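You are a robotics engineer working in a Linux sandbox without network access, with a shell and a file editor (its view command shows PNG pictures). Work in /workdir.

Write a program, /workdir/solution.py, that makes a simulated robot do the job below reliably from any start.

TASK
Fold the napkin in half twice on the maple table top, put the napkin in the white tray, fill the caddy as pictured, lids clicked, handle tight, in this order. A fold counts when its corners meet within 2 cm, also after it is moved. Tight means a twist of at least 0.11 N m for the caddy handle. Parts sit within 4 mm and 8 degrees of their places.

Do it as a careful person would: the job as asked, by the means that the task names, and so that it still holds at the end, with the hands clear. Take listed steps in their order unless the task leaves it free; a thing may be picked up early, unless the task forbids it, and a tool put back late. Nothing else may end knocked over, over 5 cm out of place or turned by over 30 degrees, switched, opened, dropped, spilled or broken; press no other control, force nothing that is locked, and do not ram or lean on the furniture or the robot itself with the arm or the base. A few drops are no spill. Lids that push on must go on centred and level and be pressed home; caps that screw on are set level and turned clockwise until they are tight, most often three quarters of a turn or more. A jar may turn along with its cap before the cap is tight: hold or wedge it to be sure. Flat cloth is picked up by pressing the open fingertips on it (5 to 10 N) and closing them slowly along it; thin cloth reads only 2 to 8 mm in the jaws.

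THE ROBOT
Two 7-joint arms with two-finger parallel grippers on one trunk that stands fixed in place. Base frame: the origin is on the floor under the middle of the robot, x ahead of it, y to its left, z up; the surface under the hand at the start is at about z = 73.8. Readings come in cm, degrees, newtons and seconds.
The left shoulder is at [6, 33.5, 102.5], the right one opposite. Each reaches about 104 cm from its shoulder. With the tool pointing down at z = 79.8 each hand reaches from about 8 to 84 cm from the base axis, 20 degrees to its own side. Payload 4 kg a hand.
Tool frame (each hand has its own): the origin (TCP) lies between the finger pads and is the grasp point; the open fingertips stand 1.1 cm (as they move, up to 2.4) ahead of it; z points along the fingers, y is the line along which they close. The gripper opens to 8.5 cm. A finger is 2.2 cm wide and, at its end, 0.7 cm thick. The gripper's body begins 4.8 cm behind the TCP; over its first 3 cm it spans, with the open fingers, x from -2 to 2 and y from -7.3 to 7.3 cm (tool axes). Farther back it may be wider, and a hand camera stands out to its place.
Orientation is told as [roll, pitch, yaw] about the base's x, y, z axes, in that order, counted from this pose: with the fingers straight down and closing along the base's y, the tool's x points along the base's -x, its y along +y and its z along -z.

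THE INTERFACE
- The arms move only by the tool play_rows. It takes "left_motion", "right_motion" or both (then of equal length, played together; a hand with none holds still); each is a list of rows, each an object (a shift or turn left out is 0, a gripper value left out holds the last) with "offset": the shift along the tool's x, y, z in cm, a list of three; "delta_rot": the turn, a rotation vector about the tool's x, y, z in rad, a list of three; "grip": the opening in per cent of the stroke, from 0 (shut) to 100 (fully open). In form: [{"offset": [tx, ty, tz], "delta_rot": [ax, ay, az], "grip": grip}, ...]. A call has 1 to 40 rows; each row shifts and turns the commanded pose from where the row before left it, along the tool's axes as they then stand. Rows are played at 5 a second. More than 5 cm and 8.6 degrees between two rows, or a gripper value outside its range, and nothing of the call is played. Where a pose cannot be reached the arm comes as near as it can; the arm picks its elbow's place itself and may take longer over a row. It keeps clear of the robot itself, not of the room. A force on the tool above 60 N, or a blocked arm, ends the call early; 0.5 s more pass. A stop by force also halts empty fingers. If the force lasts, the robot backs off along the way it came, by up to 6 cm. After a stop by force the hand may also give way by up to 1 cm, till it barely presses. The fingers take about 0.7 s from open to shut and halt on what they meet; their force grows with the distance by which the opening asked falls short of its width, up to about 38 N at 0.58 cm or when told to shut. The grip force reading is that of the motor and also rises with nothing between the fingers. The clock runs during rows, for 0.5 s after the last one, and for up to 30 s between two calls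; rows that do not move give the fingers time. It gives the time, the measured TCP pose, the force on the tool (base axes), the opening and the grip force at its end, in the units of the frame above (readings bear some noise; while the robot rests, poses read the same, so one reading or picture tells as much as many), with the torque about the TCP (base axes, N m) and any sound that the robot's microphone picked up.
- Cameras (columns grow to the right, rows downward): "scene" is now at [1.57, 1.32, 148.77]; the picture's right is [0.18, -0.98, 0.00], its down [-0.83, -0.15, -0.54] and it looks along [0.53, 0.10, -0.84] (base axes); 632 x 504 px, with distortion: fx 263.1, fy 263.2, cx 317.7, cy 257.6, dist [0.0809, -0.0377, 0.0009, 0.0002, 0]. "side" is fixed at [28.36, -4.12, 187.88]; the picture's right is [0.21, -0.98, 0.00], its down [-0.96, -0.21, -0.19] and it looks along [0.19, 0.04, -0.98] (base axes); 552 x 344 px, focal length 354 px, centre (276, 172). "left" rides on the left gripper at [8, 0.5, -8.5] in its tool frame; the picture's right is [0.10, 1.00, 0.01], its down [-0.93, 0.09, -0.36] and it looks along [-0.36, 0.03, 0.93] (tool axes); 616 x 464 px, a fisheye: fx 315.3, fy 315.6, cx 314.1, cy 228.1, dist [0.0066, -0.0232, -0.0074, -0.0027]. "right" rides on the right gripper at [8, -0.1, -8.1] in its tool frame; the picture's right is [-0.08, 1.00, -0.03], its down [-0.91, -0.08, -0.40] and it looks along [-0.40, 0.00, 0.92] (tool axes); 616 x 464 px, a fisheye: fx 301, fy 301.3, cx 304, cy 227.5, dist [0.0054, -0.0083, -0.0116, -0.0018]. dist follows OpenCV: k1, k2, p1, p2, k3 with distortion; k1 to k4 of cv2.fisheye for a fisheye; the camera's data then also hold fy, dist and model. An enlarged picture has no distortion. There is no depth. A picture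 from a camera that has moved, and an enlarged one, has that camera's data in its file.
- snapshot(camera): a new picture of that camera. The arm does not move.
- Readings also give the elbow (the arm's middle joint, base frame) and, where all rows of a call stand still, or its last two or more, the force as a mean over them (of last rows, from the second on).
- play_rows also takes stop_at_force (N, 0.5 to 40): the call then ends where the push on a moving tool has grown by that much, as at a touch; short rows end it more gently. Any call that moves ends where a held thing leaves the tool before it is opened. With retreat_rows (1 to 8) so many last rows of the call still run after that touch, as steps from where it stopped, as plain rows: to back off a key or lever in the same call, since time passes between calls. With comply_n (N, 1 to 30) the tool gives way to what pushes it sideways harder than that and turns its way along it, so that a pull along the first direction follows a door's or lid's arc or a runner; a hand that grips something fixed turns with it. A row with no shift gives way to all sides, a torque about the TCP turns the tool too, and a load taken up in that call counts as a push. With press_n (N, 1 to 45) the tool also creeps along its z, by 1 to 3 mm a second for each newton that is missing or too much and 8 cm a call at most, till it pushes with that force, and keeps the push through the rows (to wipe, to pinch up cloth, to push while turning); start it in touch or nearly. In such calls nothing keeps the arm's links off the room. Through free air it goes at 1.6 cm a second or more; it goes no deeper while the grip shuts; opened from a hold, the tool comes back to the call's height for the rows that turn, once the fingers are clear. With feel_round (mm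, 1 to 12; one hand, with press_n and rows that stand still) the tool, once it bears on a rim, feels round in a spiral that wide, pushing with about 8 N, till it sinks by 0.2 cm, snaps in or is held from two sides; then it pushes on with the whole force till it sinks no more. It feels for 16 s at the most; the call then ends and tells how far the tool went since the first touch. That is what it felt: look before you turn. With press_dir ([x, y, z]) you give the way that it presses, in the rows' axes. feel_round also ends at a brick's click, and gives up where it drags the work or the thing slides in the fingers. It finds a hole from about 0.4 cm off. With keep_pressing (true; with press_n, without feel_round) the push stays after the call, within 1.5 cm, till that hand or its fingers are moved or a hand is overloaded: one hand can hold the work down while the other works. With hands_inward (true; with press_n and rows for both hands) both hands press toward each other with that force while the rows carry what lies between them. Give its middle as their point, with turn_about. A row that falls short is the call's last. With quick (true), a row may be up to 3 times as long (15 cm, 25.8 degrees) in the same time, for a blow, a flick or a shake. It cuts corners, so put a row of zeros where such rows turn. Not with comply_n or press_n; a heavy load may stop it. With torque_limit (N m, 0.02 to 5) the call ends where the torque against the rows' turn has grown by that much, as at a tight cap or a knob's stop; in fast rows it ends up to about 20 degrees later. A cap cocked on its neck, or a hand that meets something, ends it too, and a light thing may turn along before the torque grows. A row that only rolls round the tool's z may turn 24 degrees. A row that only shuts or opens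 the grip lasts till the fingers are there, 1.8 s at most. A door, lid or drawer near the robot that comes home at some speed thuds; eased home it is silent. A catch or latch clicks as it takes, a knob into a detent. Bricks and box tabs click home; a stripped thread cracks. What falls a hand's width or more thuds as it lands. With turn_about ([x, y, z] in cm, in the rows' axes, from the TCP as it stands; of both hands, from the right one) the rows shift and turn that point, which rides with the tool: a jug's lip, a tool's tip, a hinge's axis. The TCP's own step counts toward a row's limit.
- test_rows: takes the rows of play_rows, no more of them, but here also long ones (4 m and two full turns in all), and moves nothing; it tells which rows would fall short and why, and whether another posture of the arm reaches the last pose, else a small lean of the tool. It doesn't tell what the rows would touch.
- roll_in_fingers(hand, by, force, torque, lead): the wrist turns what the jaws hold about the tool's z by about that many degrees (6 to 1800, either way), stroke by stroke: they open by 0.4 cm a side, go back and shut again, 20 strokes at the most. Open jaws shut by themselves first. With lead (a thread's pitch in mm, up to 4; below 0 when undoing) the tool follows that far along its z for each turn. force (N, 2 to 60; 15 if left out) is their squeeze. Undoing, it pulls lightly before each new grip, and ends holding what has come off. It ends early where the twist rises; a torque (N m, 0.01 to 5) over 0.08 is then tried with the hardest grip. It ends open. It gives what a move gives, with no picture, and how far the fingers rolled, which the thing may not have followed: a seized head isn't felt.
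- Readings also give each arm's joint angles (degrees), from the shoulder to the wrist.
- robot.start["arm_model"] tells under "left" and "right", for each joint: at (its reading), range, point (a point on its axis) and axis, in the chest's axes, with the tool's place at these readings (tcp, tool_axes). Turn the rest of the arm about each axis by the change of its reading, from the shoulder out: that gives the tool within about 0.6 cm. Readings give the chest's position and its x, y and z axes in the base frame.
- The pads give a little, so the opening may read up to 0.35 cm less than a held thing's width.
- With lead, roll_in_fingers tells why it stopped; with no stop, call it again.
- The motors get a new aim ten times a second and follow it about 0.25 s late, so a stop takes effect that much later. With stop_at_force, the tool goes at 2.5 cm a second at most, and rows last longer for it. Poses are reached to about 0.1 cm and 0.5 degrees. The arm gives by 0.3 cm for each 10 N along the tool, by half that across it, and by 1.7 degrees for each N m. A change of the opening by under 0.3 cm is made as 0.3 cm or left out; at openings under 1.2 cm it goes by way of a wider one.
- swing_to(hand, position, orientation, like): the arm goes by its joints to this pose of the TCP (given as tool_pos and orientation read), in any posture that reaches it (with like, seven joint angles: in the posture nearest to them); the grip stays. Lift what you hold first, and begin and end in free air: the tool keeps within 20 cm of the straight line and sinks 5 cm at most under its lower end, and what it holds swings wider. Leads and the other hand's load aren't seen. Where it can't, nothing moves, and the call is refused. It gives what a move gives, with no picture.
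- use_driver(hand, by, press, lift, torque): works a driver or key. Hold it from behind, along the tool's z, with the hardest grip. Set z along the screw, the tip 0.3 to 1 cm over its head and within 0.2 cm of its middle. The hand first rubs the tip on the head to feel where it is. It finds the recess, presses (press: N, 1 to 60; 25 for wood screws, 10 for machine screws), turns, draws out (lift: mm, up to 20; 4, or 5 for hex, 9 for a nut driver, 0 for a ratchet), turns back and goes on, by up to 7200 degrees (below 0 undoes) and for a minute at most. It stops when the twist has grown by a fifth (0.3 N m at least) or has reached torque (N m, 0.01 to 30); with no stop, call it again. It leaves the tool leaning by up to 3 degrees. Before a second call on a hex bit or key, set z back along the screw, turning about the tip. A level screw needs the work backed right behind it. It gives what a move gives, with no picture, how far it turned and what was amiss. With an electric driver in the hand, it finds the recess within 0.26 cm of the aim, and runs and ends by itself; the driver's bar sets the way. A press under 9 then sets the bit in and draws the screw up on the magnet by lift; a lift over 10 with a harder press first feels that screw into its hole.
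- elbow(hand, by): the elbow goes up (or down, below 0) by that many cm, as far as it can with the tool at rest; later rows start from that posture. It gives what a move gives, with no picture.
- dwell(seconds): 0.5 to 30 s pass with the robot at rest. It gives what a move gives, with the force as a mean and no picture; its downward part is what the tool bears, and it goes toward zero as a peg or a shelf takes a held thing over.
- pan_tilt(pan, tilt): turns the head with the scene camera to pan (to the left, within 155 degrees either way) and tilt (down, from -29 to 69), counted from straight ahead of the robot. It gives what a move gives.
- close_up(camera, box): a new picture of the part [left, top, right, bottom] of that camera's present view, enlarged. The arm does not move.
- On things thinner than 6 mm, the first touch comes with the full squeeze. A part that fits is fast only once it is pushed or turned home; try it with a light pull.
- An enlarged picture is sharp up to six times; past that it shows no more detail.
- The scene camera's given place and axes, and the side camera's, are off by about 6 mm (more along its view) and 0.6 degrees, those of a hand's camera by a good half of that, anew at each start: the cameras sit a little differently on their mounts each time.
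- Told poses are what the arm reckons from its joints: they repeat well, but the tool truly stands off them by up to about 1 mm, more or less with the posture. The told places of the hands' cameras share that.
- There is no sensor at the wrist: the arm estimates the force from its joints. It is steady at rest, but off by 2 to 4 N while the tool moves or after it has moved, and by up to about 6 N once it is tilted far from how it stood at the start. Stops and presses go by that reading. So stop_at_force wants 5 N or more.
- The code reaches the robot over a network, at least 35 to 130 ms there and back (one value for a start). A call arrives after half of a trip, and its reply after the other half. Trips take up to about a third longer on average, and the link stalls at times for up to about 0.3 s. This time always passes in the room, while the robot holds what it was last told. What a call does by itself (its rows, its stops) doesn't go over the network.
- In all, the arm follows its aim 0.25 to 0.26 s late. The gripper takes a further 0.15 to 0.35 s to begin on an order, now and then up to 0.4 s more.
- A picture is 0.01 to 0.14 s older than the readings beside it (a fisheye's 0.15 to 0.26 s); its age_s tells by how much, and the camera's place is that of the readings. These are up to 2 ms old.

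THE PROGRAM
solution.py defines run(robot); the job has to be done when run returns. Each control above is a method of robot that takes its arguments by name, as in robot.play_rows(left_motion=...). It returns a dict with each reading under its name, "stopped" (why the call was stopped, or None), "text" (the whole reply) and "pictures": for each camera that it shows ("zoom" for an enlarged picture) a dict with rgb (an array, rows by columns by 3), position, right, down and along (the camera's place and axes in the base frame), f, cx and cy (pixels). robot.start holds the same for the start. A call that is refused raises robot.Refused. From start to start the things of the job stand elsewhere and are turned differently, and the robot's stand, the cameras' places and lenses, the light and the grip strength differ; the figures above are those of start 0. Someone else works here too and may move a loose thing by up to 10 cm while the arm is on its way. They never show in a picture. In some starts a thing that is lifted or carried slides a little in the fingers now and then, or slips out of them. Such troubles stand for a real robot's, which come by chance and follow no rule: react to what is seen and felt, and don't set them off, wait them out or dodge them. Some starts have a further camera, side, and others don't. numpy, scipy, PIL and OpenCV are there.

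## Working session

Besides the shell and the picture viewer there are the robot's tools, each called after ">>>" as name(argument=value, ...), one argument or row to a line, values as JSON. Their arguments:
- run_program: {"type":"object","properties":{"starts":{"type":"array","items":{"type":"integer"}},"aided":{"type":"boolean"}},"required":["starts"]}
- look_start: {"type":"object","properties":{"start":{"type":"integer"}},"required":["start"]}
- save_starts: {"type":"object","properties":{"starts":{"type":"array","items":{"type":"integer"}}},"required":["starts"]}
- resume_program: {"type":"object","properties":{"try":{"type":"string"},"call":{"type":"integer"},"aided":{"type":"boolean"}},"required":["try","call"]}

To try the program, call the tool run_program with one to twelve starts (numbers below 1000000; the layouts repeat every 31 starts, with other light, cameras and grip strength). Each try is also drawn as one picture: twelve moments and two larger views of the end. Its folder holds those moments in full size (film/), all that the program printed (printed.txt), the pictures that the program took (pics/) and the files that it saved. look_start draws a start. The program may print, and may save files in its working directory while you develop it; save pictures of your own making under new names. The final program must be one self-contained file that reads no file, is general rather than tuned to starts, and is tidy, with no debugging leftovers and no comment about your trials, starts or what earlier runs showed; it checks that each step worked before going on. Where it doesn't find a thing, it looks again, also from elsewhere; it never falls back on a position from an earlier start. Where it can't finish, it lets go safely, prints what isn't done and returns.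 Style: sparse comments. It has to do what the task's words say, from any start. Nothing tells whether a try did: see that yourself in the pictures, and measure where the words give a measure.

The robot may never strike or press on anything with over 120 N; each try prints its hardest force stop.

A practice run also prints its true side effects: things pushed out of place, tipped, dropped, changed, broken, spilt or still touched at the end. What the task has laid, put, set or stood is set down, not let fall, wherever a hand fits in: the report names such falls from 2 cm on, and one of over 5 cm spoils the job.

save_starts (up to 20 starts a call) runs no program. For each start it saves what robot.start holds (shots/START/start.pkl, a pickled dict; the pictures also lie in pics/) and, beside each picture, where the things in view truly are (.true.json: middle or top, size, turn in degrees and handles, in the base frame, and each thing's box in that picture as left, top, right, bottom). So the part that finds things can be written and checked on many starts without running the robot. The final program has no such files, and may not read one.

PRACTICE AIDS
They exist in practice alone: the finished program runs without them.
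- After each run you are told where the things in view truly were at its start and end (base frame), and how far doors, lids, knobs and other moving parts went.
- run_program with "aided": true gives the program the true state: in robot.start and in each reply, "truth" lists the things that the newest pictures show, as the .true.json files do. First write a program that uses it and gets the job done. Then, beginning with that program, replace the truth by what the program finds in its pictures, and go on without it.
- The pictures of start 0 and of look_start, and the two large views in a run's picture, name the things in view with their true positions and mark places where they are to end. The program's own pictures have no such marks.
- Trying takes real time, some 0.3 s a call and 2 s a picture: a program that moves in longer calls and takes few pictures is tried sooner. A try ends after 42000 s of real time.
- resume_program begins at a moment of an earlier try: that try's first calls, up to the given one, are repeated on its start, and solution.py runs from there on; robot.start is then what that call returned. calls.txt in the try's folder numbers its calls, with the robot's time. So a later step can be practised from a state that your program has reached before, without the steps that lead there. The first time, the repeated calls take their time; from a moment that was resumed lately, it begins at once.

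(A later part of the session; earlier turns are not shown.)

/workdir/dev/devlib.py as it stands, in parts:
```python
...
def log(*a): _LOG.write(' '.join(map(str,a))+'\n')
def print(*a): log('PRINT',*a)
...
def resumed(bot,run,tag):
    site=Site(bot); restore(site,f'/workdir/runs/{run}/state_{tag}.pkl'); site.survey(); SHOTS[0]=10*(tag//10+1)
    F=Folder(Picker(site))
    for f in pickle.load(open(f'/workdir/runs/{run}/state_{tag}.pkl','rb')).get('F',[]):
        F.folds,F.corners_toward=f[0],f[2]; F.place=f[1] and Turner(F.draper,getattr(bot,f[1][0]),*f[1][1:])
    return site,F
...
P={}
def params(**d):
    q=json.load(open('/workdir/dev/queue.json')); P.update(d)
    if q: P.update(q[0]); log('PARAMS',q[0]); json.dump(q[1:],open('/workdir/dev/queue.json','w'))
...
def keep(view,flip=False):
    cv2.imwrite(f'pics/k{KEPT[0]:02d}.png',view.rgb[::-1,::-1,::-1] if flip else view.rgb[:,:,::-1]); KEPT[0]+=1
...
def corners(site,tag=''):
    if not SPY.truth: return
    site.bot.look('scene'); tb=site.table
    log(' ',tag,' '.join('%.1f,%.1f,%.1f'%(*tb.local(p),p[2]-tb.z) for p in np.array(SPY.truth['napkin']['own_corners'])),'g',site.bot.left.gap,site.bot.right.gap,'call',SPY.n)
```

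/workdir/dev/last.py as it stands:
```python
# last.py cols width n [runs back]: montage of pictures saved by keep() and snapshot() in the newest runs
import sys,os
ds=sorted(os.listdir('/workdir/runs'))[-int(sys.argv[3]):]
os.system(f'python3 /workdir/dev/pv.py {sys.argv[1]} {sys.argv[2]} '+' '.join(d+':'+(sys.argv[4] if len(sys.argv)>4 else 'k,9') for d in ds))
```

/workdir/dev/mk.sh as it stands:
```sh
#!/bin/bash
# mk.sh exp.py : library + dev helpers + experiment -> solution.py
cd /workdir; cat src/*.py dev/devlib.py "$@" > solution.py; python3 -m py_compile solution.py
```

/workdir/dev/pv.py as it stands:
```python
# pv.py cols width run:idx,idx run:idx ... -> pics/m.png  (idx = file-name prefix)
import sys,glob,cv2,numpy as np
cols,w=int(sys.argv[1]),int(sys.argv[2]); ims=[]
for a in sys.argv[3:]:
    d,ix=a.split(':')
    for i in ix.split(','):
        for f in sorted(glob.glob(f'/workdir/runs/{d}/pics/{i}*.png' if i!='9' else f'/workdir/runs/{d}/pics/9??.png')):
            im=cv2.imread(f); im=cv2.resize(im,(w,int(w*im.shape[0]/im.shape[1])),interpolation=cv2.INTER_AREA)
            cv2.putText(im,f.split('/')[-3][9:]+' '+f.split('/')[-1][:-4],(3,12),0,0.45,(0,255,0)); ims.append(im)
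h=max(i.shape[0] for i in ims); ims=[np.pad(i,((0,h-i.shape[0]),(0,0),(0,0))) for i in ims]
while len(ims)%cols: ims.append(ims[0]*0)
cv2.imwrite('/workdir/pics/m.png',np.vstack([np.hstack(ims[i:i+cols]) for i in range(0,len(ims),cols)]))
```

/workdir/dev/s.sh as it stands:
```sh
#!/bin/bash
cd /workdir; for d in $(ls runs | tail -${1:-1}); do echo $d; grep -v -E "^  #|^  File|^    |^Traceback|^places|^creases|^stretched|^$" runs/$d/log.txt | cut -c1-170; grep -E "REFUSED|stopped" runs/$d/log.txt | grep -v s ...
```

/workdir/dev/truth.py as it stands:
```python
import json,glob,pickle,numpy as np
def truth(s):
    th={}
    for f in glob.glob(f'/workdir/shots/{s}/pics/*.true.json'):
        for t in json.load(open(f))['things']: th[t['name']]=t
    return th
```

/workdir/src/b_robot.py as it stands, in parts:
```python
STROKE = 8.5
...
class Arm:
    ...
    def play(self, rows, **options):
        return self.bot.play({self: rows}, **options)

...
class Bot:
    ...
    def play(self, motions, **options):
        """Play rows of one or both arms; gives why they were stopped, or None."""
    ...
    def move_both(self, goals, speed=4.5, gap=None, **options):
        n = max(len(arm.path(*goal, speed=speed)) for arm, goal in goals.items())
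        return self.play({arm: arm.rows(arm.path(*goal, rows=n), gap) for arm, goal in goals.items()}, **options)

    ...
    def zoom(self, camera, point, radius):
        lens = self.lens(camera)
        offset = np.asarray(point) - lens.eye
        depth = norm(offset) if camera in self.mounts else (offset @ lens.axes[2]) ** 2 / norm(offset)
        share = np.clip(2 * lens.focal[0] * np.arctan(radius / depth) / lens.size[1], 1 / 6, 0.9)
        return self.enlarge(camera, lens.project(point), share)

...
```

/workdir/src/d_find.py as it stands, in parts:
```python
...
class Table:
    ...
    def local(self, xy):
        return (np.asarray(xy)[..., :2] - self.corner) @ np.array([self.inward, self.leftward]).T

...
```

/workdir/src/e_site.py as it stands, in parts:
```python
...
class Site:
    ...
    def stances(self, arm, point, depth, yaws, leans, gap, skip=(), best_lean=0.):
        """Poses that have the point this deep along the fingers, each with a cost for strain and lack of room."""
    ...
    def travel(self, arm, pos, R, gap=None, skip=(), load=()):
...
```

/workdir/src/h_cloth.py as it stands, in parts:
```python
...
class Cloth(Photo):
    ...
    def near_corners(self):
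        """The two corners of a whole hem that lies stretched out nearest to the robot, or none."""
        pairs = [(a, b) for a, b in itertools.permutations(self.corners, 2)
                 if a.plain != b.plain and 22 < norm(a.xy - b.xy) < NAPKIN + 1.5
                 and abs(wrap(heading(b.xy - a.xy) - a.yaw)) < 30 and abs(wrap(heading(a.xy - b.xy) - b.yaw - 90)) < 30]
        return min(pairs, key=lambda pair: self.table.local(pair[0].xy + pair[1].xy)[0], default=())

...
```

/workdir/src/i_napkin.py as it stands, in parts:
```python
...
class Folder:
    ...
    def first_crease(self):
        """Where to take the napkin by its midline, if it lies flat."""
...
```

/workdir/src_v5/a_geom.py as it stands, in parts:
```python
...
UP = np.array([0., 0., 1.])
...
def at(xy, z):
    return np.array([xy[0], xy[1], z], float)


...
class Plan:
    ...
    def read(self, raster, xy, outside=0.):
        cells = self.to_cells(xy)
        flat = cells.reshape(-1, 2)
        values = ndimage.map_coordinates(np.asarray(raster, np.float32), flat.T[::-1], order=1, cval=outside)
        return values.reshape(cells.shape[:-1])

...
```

>>> resume_program(
  try="061_start25",
  call=108,
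  aided=true,
)

```text
start 25: the program ran to its end; ended at 524 s after 186 calls; force stops 0; side effects: none; picture: runs/078_start25/film.png
truly, at the start (base frame, cm): napkin middle [69.4, 0.8, 76.4], its own corners [[61.2, 11.2, 76.5], [64.7, 2.5, 74.4], [81.5, -6.9, 74.4], [66.6, 1.4, 74.6]], 24% lying open; maple table top top [74.7, 38.1, 74.3], turned -88.0 degrees; tray top [57.7, 28.6, 74.7], turned -103.0 degrees; sprinkle caddy middle [69.8, -22.6, 76.1], turned -88.0 degrees; pink sprinkle shaker middle [58.1, -33.7, 77.3], turned 103.0 degrees; blue sprinkle shaker middle [74.8, -35.1, 77.3], turned -36.0 degrees; yellow sprinkle shaker middle [56.5, -19.1, 77.3], turned 103.0 degrees; purple sprinkle shaker middle [63.5, -42.0, 77.3], turned -84.0 degrees; pink shaker lid middle [54.5, -39.3, 75.0], turned 60.0 degrees; blue shaker lid middle [49.3, -6.8, 75.0], turned 97.0 degrees; yellow shaker lid middle [46.8, -27.5, 75.0], turned 123.0 degrees; purple shaker lid middle [46.4, -13.9, 75.0], turned 161.0 degrees; caddy handle middle [88.5, -41.1, 75.7], turned -16.0 degrees; white tray middle [57.7, 28.6, 75.3], turned -103.0 degrees; white pack middle [56.5, 47.1, 75.3], turned -110.0 degrees
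truly, at the end (base frame, cm): napkin middle [49.3, -2.0, 74.4], its own corners [[43.9, 14.5, 74.7], [43.3, 14.8, 74.7], [40.2, -17.1, 73.7], [40.1, -16.9, 74.0]], 51% lying open; maple table top top [74.7, 38.1, 74.3], turned -88.0 degrees; tray top [57.7, 28.6, 74.7], turned -103.0 degrees; sprinkle caddy middle [69.8, -22.6, 76.1], turned -88.0 degrees; pink sprinkle shaker middle [58.1, -33.7, 77.3], turned 103.0 degrees; blue sprinkle shaker middle [74.8, -35.1, 77.3], turned -36.0 degrees; yellow sprinkle shaker middle [50.1, -33.6, 77.3], turned 93.0 degrees; purple sprinkle shaker middle [63.5, -42.0, 77.3], turned -84.0 degrees; pink shaker lid middle [54.5, -39.3, 75.0], turned 60.0 degrees; blue shaker lid middle [54.8, -26.4, 75.0], turned 127.0 degrees; yellow shaker lid middle [46.8, -27.5, 75.0], turned 123.0 degrees; purple shaker lid middle [67.2, -35.0, 75.0], turned 171.0 degrees; caddy handle middle [88.5, -41.1, 75.7], turned -16.0 degrees; pink pack middle [52.1, 58.1, 75.3], turned -86.0 degrees; white pack middle [56.5, 47.1, 75.3], turned -110.0 degrees; pink pretzel box left front ear middle [49.0, 71.9, 74.4], turned to -0.0 degrees (shut 90.0, open 0.0)
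truly, parts that move: pink pretzel box left front ear turns from 90 (shut) to 0 (open) degrees: -0 at the start, -0 to -0 on the way, -0 at the end
```

```bash
cd /workdir && dev/s.sh 1 && python3 dev/last.py 4 380 1
```

```text
078_start25
PARAMS {'arms': 'LR'}
pinched 5 [('left', [21.2, 57.6], 0.44), ('right', [21.4, 34.4], 0.2)]
HANG 2.3,-14.8,-14.6 1.9,12.5,-8.5 0.6,17.8,-11.4 0.6,-13.7,-14.5
NAP 10 call 145 0.49 -2.2,30.8,-0.2 3.8,60.8,0.1 5.3,63.1,0.1 -1.9,32.3,-0.2 near [1.5 2.8 2.8 1.5] spread 33.2
packet [[4.3, 63.3], [-2.5, 30.4]] [ 33.56  16.69 536.11]
slide left 2
NAP 11 call 159 0.49 -2.2,30.6,-0.3 3.8,60.9,0.1 5.3,63.1,0.1 -1.9,32.1,-0.2 near [1.5 2.7 2.7 1.5] spread 33.4
packet [[4.3, 63.3], [-2.6, 30.3]] [ 33.7   16.7  535.21]
take -72 (4.7, 14, True)
pinched 1 [('right', [8.8, 61.1], 0.2)]
NAP 12 call 167 0.26
take -60 (4.7, 14, True)
pinched 4 [('left', [11.8, 48.5], 0.64)]
NAP 13 call 179 0.43
take -111 (4.7, 14, True)
pinched 0 [('right', [8.8, 40.9], 0.64)]
NAP 14 call 195 0.55
NAP 15 call 209 0.62
pinched 4 [('left', [17.8, 57.4], 0.2), ('right', [6.7, 33.6], 0.73)]
NAP 16 call 220 0.85
NAP 17 call 222 0.81
NAP 18 call 236 0.86
pinched 5 [('left', [21.7, 57.7], 0.2), ('right', [21.6, 34.4], 0.2)]
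HANG -0.7,15.6,-14.4 0.2,15.6,-14.8 2.9,-15.4,-14.2 0.4,-15.9,-14.8
NAP 19 call 265 0.51 2.7,61.3,0.3 2.2,61.6,0.4 -2.2,30.0,-0.5 -2.3,30.2,-0.2 near [0.7 0.7 0.4 0.4] spread 32.0
packet [[2.2, 62.0], [-2.7, 29.7]] [ 32.63  16.63 537.88]
slide left 2
NAP 20 call 279 0.51 2.7,61.3,0.4 2.2,61.6,0.4 -2.2,30.0,-0.5 -2.3,30.2,-0.2 near [0.7 0.7 0.4 0.4] spread 32.0
packet [[2.2, 62.0], [-2.7, 29.7]] [ 32.62  16.61 537.7 ]
slide left 2
NAP 21 call 293 0.51 2.7,61.3,0.4 2.2,61.6,0.4 -2.2,29.9,-0.6 -2.3,30.1,-0.3 near [0.7 0.7 0.4 0.4] spread 32.1
packet [[2.2, 62.0], [-2.8, 29.7]] [ 32.71  16.54 535.66]
<run_path>.Trouble: the napkin does not lie folded in the tray
 t519.1 
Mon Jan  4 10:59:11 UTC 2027
```

View /workdir/pics/m.png

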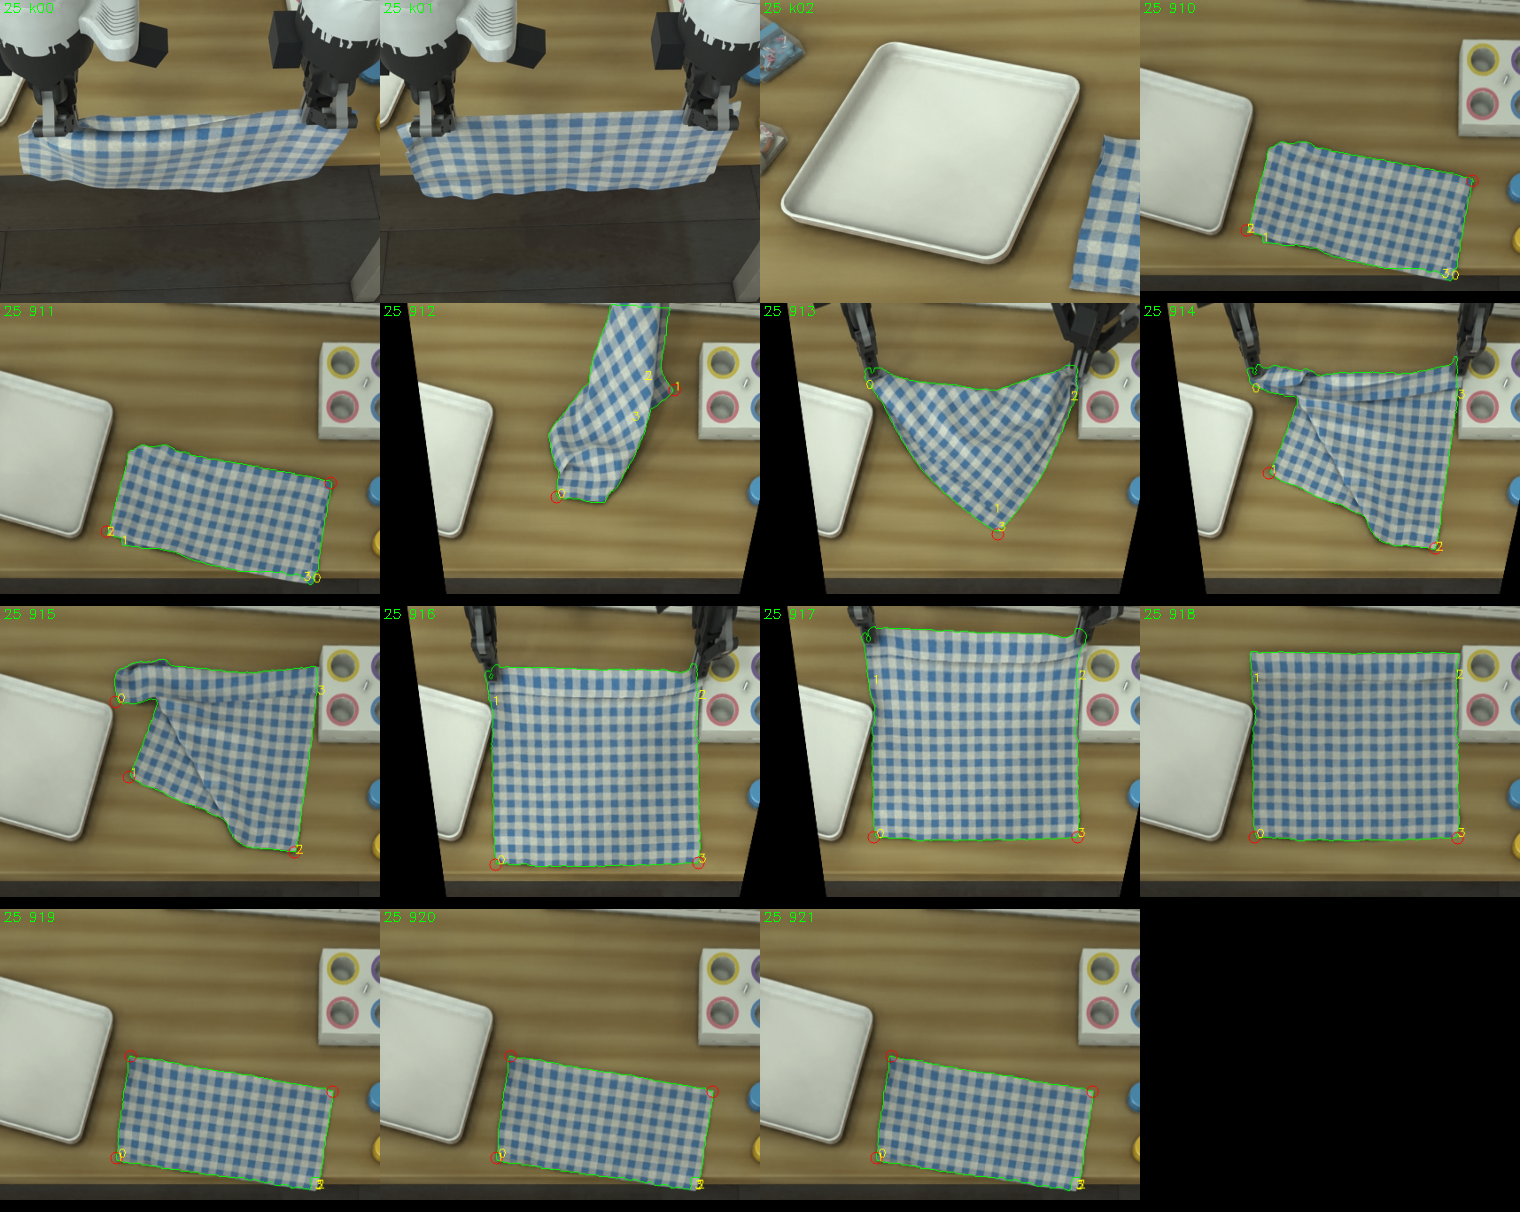

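```bash
cd /workdir && python3 dev/pv.py 4 380 060_start1:916 060_start25:912 061_start2:904 061_start25:906 061_start7:906 059_start7:904 077_start25:913 078_start25:918; grep -h -E "HANG|NAP (16|12|4|6) " runs/060_start1/log.txt runs/060_start25/log.txt runs/061_start{2,25,7}/log.txt runs/062*/log.txt | cut -c1-120; grep stretched runs/078*/log.txt
```

```text
NAP 4 call 92 0.82
NAP 6 call 108 0.89
NAP 12 call 161 0.45
NAP 16 call 209 0.79
HANG -0.9,15.7,-14.4 0.1,15.5,-14.4 1.4,-16.0,-14.8 0.4,-15.5,-14.6
HANG -0.8,-9.2,-13.4 -0.4,-8.8,-13.5 0.3,-6.0,-14.0 0.3,-5.6,-13.3
NAP 4 call 87 0.21
NAP 6 call 110 0.37
NAP 12 call 168 0.85
HANG -1.5,16.8,-13.2 0.1,15.6,-14.9 1.8,-15.6,-14.9 -0.4,-15.0,-15.1
HANG -3.4,-3.8,-13.5 -4.6,-2.6,-14.3 -4.1,-3.5,-17.4 -0.1,-9.5,-12.0
NAP 4 call 83 0.8
HANG 0.4,16.1,-14.7 -0.7,15.0,-14.5 -0.2,-16.0,-14.7 2.1,-15.0,-14.1
HANG -0.6,-5.8,-15.1 -0.7,-7.1,-12.9 1.1,-8.0,-12.5 -0.7,-7.5,-12.0
NAP 6 call 147 0.26 3.9,39.0,0.4 6.1,38.2,1.1 6.6,37.2,0.0 6.9,37.7,0.6 near [2.4 1.1 0.8 0.8] spread 3.3 box 18.7 16.8
NAP 4 call 92 0.84
NAP 6 call 108 0.89
HANG 0.8,-16.1,-14.6 0.9,15.9,-14.6 -0.2,16.0,-14.8 0.6,-15.1,-14.5
HANG -0.4,-1.9,-15.2 0.4,-5.4,-13.1 -0.4,-6.4,-13.0 0.7,-5.3,-13.3
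NAP 4 call 93 0.83
NAP 6 call 109 0.81
HANG 1.1,-15.8,-14.5 1.2,15.2,-14.2 -0.3,17.3,-13.0 0.7,-14.8,-14.5
HANG 0.3,-5.1,-15.9 0.3,-7.4,-12.9 -0.5,-7.2,-13.2 0.6,-6.4,-13.5
HANG 0.4,-16.7,-14.5 1.0,15.3,-15.8 -0.1,15.3,-16.0 0.5,-15.8,-14.4
stretched 22.5 -> 23.3 pull 1.4 3
stretched 16.4 -> 31.2 pull 0.4 1
stretched 25.3 -> 30.8 pull 2.2 1
stretched 25.1 -> 31.0 pull -0.0 1
stretched 22.5 -> 23.7 pull 1.8 5
```

View /workdir/pics/m.png

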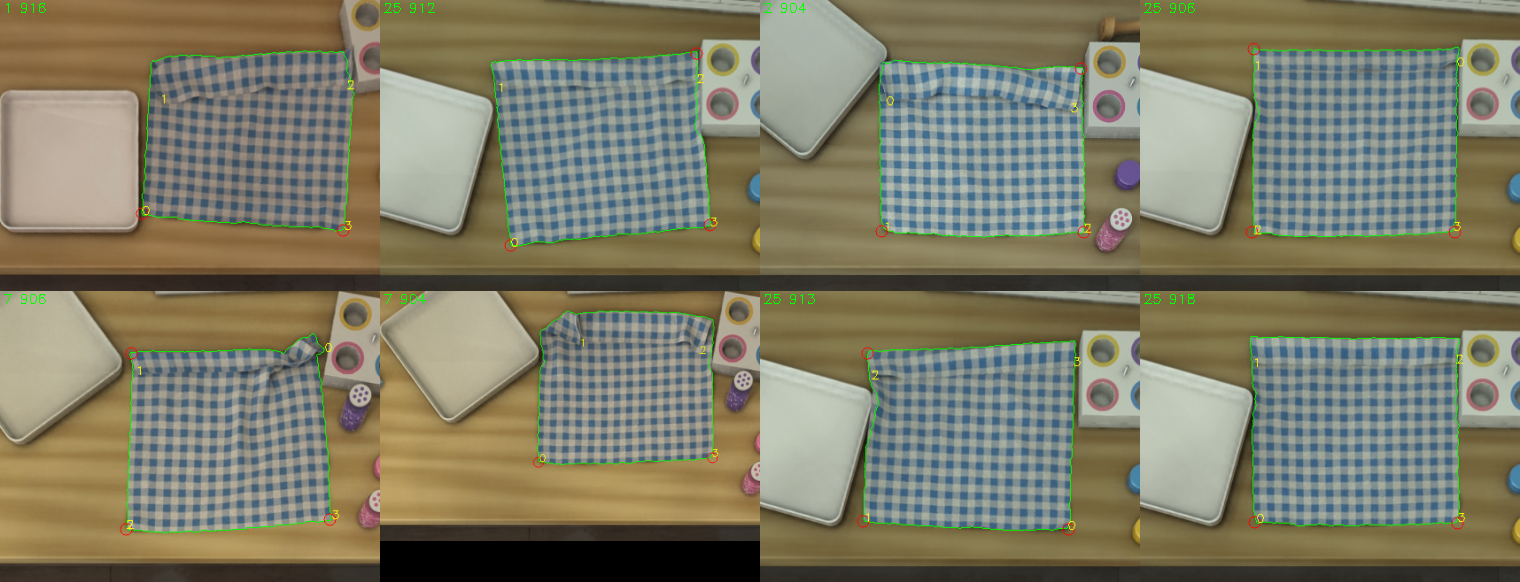

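```bash
cd /workdir && cat > dev/t5.py <<'EOF'
def hands(bot):
    for a in bot.arms: keep(bot.zoom(a.name,a.tip,4.5))
@guarded
def run(bot):
    params(run='061_start25',tag=6,gap=4.6,force=14)
    site,F=resumed(bot,P['run'],P['tag']); tb=site.table; L,R=bot.arms; D=F.draper
    plan=F.first_crease(); c=tb.local(np.array(SPY.truth['napkin']['own_corners'])); log(c.round(2).tolist())
    log([tb.local(k.xy).round(2).tolist() for k in site.cloth.near_corners()],[tb.local(p.xy).round(2).tolist() for p in plan.pinches.values()])
    for arm, (_, pos, Rr) in plan.stances.items(): site.travel(arm,pos+at(3*arm.side*tb.leftward,9),Rr,P['gap'])
    for height in (6, 0.5): bot.move_both({arm: (pos + height * UP, Rr) for arm, (_, pos, Rr) in plan.stances.items()}, speed=1.5)
    bot.play({a:[{}]*5 for a in bot.arms},press_n=P['force']); hands(bot); log([(tb.local(a.tip).round(2).tolist(),a.gap) for a in bot.arms])
    for gs in ((4,3.5,3,2.5,2.5),(2,1.5,1,1),(.5,0,0,0)):
        bot.play({a:[{'grip':100*g/STROKE,'offset':[.01*(-1)**i,0,0]} for i,g in enumerate(gs)] for a in bot.arms},press_n=P['force']); hands(bot); corners(site)
    bot.move_both({a:(a.pos+3*UP,None) for a in bot.arms},speed=1); hands(bot); corners(site)
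EOF
dev/mk.sh dev/t5.py && echo '[]' > dev/queue.json
```

```text
(no output)
```

>>> resume_program(
  try="061_start25",
  call=108,
  aided=true,
)

```text
start 25: the program ran to its end; ended at 233 s after 33 calls; force stops 0; side effects: ws napkin is still touched; picture: runs/079_start25/film.png
truly, at the start (base frame, cm): napkin middle [69.4, 0.8, 76.4], its own corners [[61.2, 11.2, 76.5], [64.7, 2.5, 74.4], [81.5, -6.9, 74.4], [66.6, 1.4, 74.6]], 24% lying open; maple table top top [74.7, 38.1, 74.3], turned -88.0 degrees; tray top [57.7, 28.6, 74.7], turned -103.0 degrees; sprinkle caddy middle [69.8, -22.6, 76.1], turned -88.0 degrees; pink sprinkle shaker middle [58.1, -33.7, 77.3], turned 103.0 degrees; blue sprinkle shaker middle [74.8, -35.1, 77.3], turned -36.0 degrees; yellow sprinkle shaker middle [56.5, -19.1, 77.3], turned 103.0 degrees; purple sprinkle shaker middle [63.5, -42.0, 77.3], turned -84.0 degrees; pink shaker lid middle [54.5, -39.3, 75.0], turned 60.0 degrees; blue shaker lid middle [49.3, -6.8, 75.0], turned 97.0 degrees; yellow shaker lid middle [46.8, -27.5, 75.0], turned 123.0 degrees; purple shaker lid middle [46.4, -13.9, 75.0], turned 161.0 degrees; caddy handle middle [88.5, -41.1, 75.7], turned -16.0 degrees; white tray middle [57.7, 28.6, 75.3], turned -103.0 degrees; white pack middle [56.5, 47.1, 75.3], turned -110.0 degrees
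truly, at the end (base frame, cm): napkin middle [62.1, 0.2, 75.0], its own corners [[72.2, -15.2, 75.0], [67.2, 16.0, 74.5], [48.4, 15.8, 74.4], [50.1, -15.9, 74.4]], 74% lying open; maple table top top [74.7, 38.1, 74.3], turned -88.0 degrees; tray top [57.7, 28.6, 74.7], turned -103.0 degrees; sprinkle caddy middle [69.8, -22.6, 76.1], turned -88.0 degrees; pink sprinkle shaker middle [58.1, -33.7, 77.3], turned 103.0 degrees; blue sprinkle shaker middle [74.8, -35.1, 77.3], turned -36.0 degrees; yellow sprinkle shaker middle [50.1, -33.6, 77.3], turned 93.0 degrees; purple sprinkle shaker middle [63.5, -42.0, 77.3], turned -84.0 degrees; pink shaker lid middle [54.5, -39.3, 75.0], turned 60.0 degrees; blue shaker lid middle [54.8, -26.4, 75.0], turned 127.0 degrees; yellow shaker lid middle [46.8, -27.5, 75.0], turned 123.0 degrees; purple shaker lid middle [67.2, -35.0, 75.0], turned 171.0 degrees; caddy handle middle [88.5, -41.1, 75.7], turned -16.0 degrees; white tray middle [57.7, 28.6, 75.3], turned -103.0 degrees; caddy leaflet middle [92.6, -12.2, 87.6], turned -92.0 degrees; white pack middle [56.5, 47.1, 75.3], turned -110.0 degrees
truly, parts that move: pink pretzel box left front ear turns from 90 (shut) to 0 (open) degrees: -0 at the start, -0 to -0 on the way, -0 at the end
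```

```bash
cd /workdir && dev/s.sh 1 && python3 dev/last.py 4 380 1
```

```text
079_start25
[[31.5, 30.02], [30.99, 61.96], [4.97, 62.01], [5.6, 30.46]]
[[5.26, 62.29], [5.31, 30.31]] [[21.21, 57.61], [21.44, 34.44]]
[([21.3, 57.66], 4.69), ([21.61, 34.37], 4.73)]
   30.5,30.1,1.1 29.8,61.8,0.2 6.4,62.4,0.1 6.9,30.5,0.1 g 2.53 2.4 call 129
   29.9,30.0,0.8 29.1,61.8,0.2 7.1,62.3,0.1 7.7,30.5,0.1 g 1.03 0.97 call 133
   30.1,30.4,0.8 27.2,61.9,0.2 7.6,62.5,0.1 7.9,30.6,0.1 g 0.2 0.48 call 137
   29.8,30.5,0.7 26.1,61.9,0.2 7.3,62.4,0.1 7.7,30.7,0.1 g 0.2 0.2 call 141
 t233.2 
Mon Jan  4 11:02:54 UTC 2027
```

View /workdir/pics/m.png

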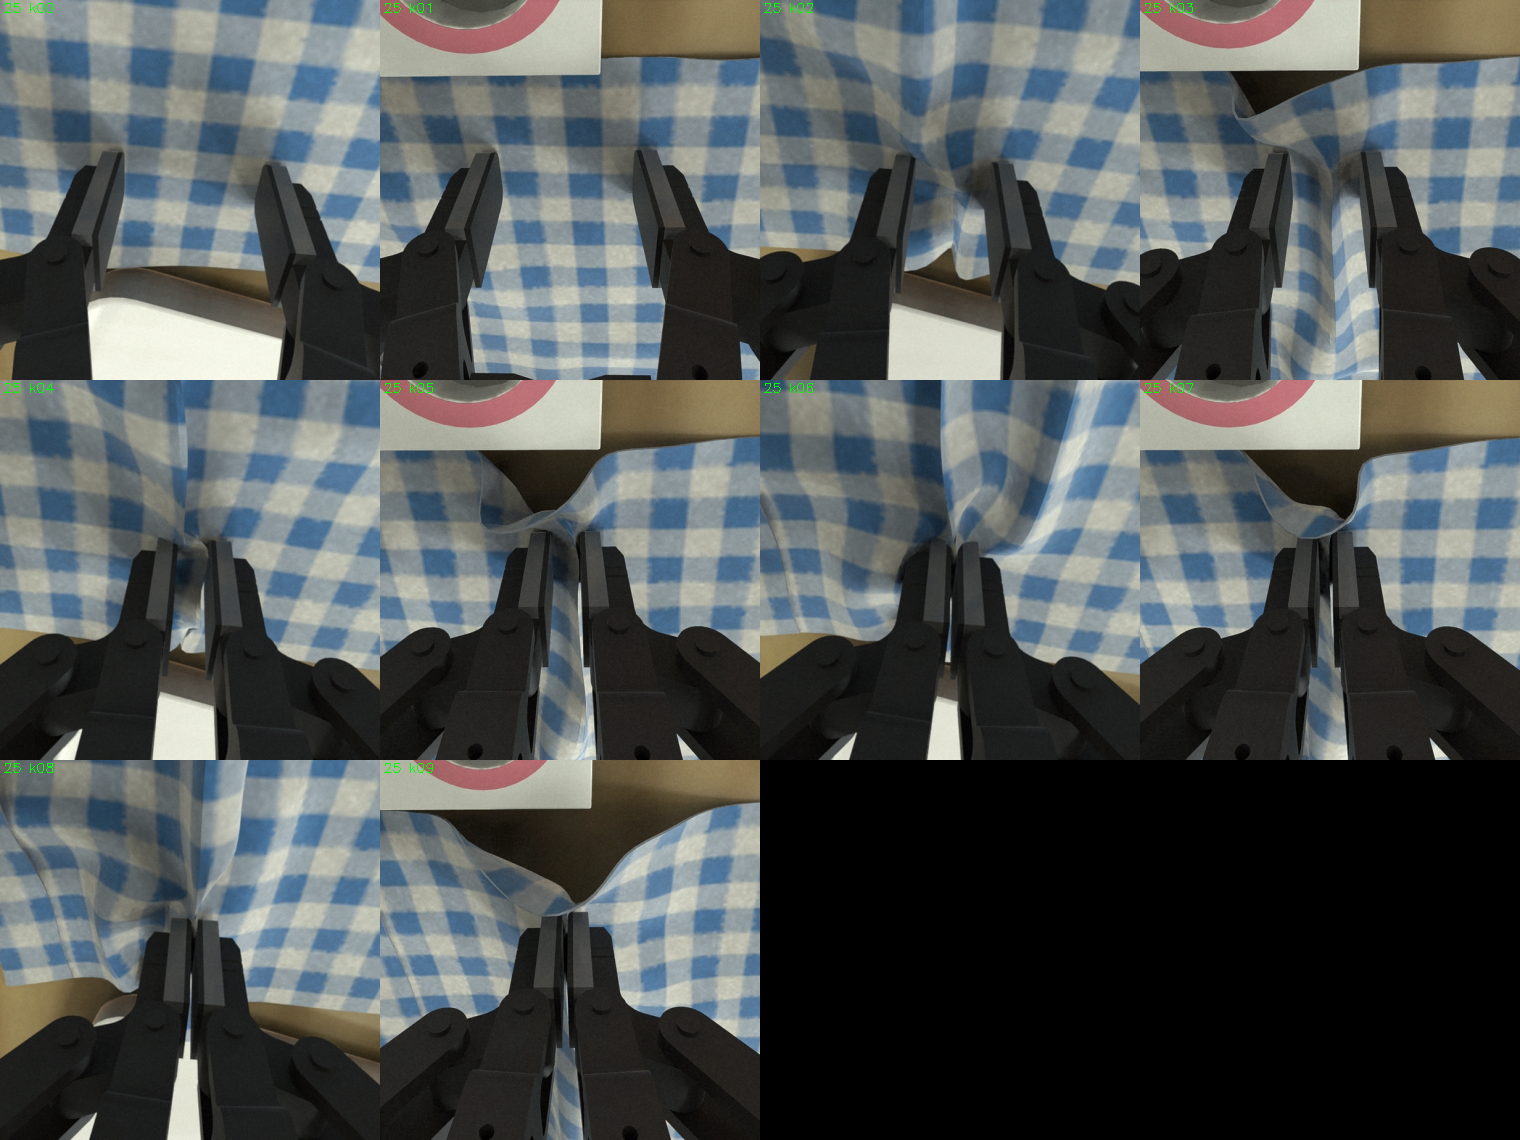

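```bash
cd /workdir; cat dev/lay.py; cat > dev/lay2.py <<'EOF'
exec(open('/workdir/dev/truth.py').read())
import numpy as np
w=lambda a:np.array([np.cos(np.radians(a)),np.sin(np.radians(a))])
def sq(c,yaw,h,r):
    P=[]
    for k in range(4):
        u,v=w(yaw+90*k),w(yaw+90*k+90)
        P+=[c+h*u+x*v for x in np.linspace(-h+r,h-r,20)]+[c+(h-r)*(u+v)+r*w(yaw+90*k+a) for a in (22,45,68)]
    return np.array(P)
for k in range(31):
    T=truth(k); tb=T['maple table top']; y=tb['turn']+90 if 'turn' in tb else None
    print(k,{a:b for a,b in tb.items() if a!='box'},T['white tray'].keys()); break
EOF
python3 dev/lay2.py
```

```text
from truth import *
for s in range(31):
    th=truth(s); T=th['maple table top']; a=np.radians(T['yaw']+90); c=np.array(T['top'][:2])
    M=np.array([[np.cos(a),np.sin(a)],[-np.sin(a),np.cos(a)]])
    tf=lambda p:(M@(np.array(p[:2])-c)+[33.75,83.05]).round().astype(int).tolist()
    print(s,'y%d'%round(T['yaw']+90),'base',*tf([0,0]),'R',*tf([6,-33.5]),'L',*tf([6,33.5]),'cad',*tf(th['sprinkle caddy']['centre']),'tray',*tf(th['tray']['top']),round((th['tray']['yaw']-T['yaw']+45)%90-45),end=' | ' if s%2==0 else '\n')
print(T)
0 {'name': 'maple table top', 'top': [65.0, 47.8, 73.8], 'size': [166.1, 67.5], 'yaw': -85.0} dict_keys(['name', 'centre', 'size', 'yaw', 'tilt', 'foot_top_z', 'box'])
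```

```bash
cd /workdir && cat > dev/lay2.py <<'EOF'
from truth import *
w=lambda a:np.array([np.cos(np.radians(a)),np.sin(np.radians(a))])
def sq(c,yaw,h,r):
    P=[]
    for k in range(4):
        u,v=w(yaw+90*k),w(yaw+90*k+90)
        P+=[c+h*u+x*v for x in np.linspace(-h+r,h-r,20)]+[c+(h-r)*(u+v)+r*w(yaw+90*k+a) for a in (22,45,68)]
    return np.array(P)
for s in range(31):
    th=truth(s); T=th['maple table top']; a=np.radians(T['yaw']+90); c=np.array(T['top'][:2])
    M=np.array([[np.cos(a),np.sin(a)],[-np.sin(a),np.cos(a)]])
    tf=lambda p:((np.array(p)[...,:2]-c)@M.T+[33.75,83.05])
    tr=tf(sq(np.array(th['tray']['top'][:2]),th['tray']['yaw'],10.75,1.5)); ca=tf(sq(np.array(th['sprinkle caddy']['centre'][:2]),th['sprinkle caddy']['yaw'],6.5,.1))
    f=lambda lo,hi:'%2.0f'%min(tr[(tr[:,0]>lo)&(tr[:,0]<hi),1],default=99)
    print('%2d'%s,'R',*tf([6,-33.5]).round().astype(int),'L',*tf([6,33.5]).round().astype(int),'cad s%.0f t%.0f'%(ca[:,0].min(),ca[:,1].max()),'tray s%.0f'%tr[:,0].min(),f(0,14),f(14,18),f(18,24),f(24,33),end=' | ' if s%2==0 else '\n')
EOF
cd dev && python3 lay2.py
```

```text
 0 R -32 7 L -26 74 cad s22 t28 tray s8 67 63 59 61 |  1 R -35 17 L -31 84 cad s20 t27 tray s4 58 58 58 58
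 2 R -37 19 L -29 85 cad s19 t28 tray s15 99 70 65 59 |  3 R -28 16 L -21 83 cad s20 t27 tray s5 62 61 59 59
 4 R -30 18 L -34 84 cad s18 t30 tray s4 62 63 63 64 |  5 R -26 11 L -18 78 cad s24 t28 tray s11 61 61 61 61
 6 R -34 7 L -34 74 cad s26 t30 tray s14 99 59 59 60 |  7 R -21 9 L -25 76 cad s24 t29 tray s16 99 74 66 60
 8 R -27 7 L -24 74 cad s23 t29 tray s2 62 60 58 64 |  9 R -35 12 L -31 79 cad s20 t29 tray s9 69 64 60 62
10 R -37 16 L -44 83 cad s19 t28 tray s1 65 66 66 99 | 11 R -33 11 L -30 78 cad s23 t29 tray s5 63 61 59 59
12 R -33 -2 L -26 64 cad s20 t27 tray s10 59 58 58 57 | 13 R -28 15 L -35 82 cad s19 t30 tray s10 67 65 63 61
14 R -37 12 L -45 79 cad s20 t29 tray s19 99 99 57 57 | 15 R -43 12 L -40 79 cad s19 t30 tray s16 99 67 66 63
16 R -29 13 L -30 80 cad s19 t22 tray s13 77 63 63 64 | 17 R -28 12 L -28 79 cad s22 t30 tray s8 58 58 59 60
18 R -42 13 L -37 79 cad s19 t30 tray s17 99 76 60 61 | 19 R -40 4 L -44 71 cad s22 t30 tray s6 63 64 65 66
20 R -37 9 L -40 76 cad s20 t27 tray s2 62 63 65 68 | 21 R -30 9 L -23 76 cad s21 t28 tray s17 99 64 63 62
22 R -70 20 L -21 66 cad s18 t25 tray s18 99 81 63 63 | 23 R -20 11 L -22 78 cad s20 t28 tray s17 99 64 63 61
24 R -31 0 L -33 67 cad s16 t30 tray s10 66 65 63 61 | 25 R -37 14 L -35 81 cad s20 t29 tray s4 64 63 61 62
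26 R -33 13 L -37 80 cad s21 t26 tray s6 59 59 59 59 | 27 R -29 -1 L -26 66 cad s22 t30 tray s5 66 65 63 63
28 R -40 12 L -39 79 cad s22 t28 tray s20 99 99 72 65 | 29 R -17 4 L -20 71 cad s22 t25 tray s15 99 69 66 61
30 R -64 18 L -18 67 cad s24 t29 tray s13 76 66 59 60 | 
```

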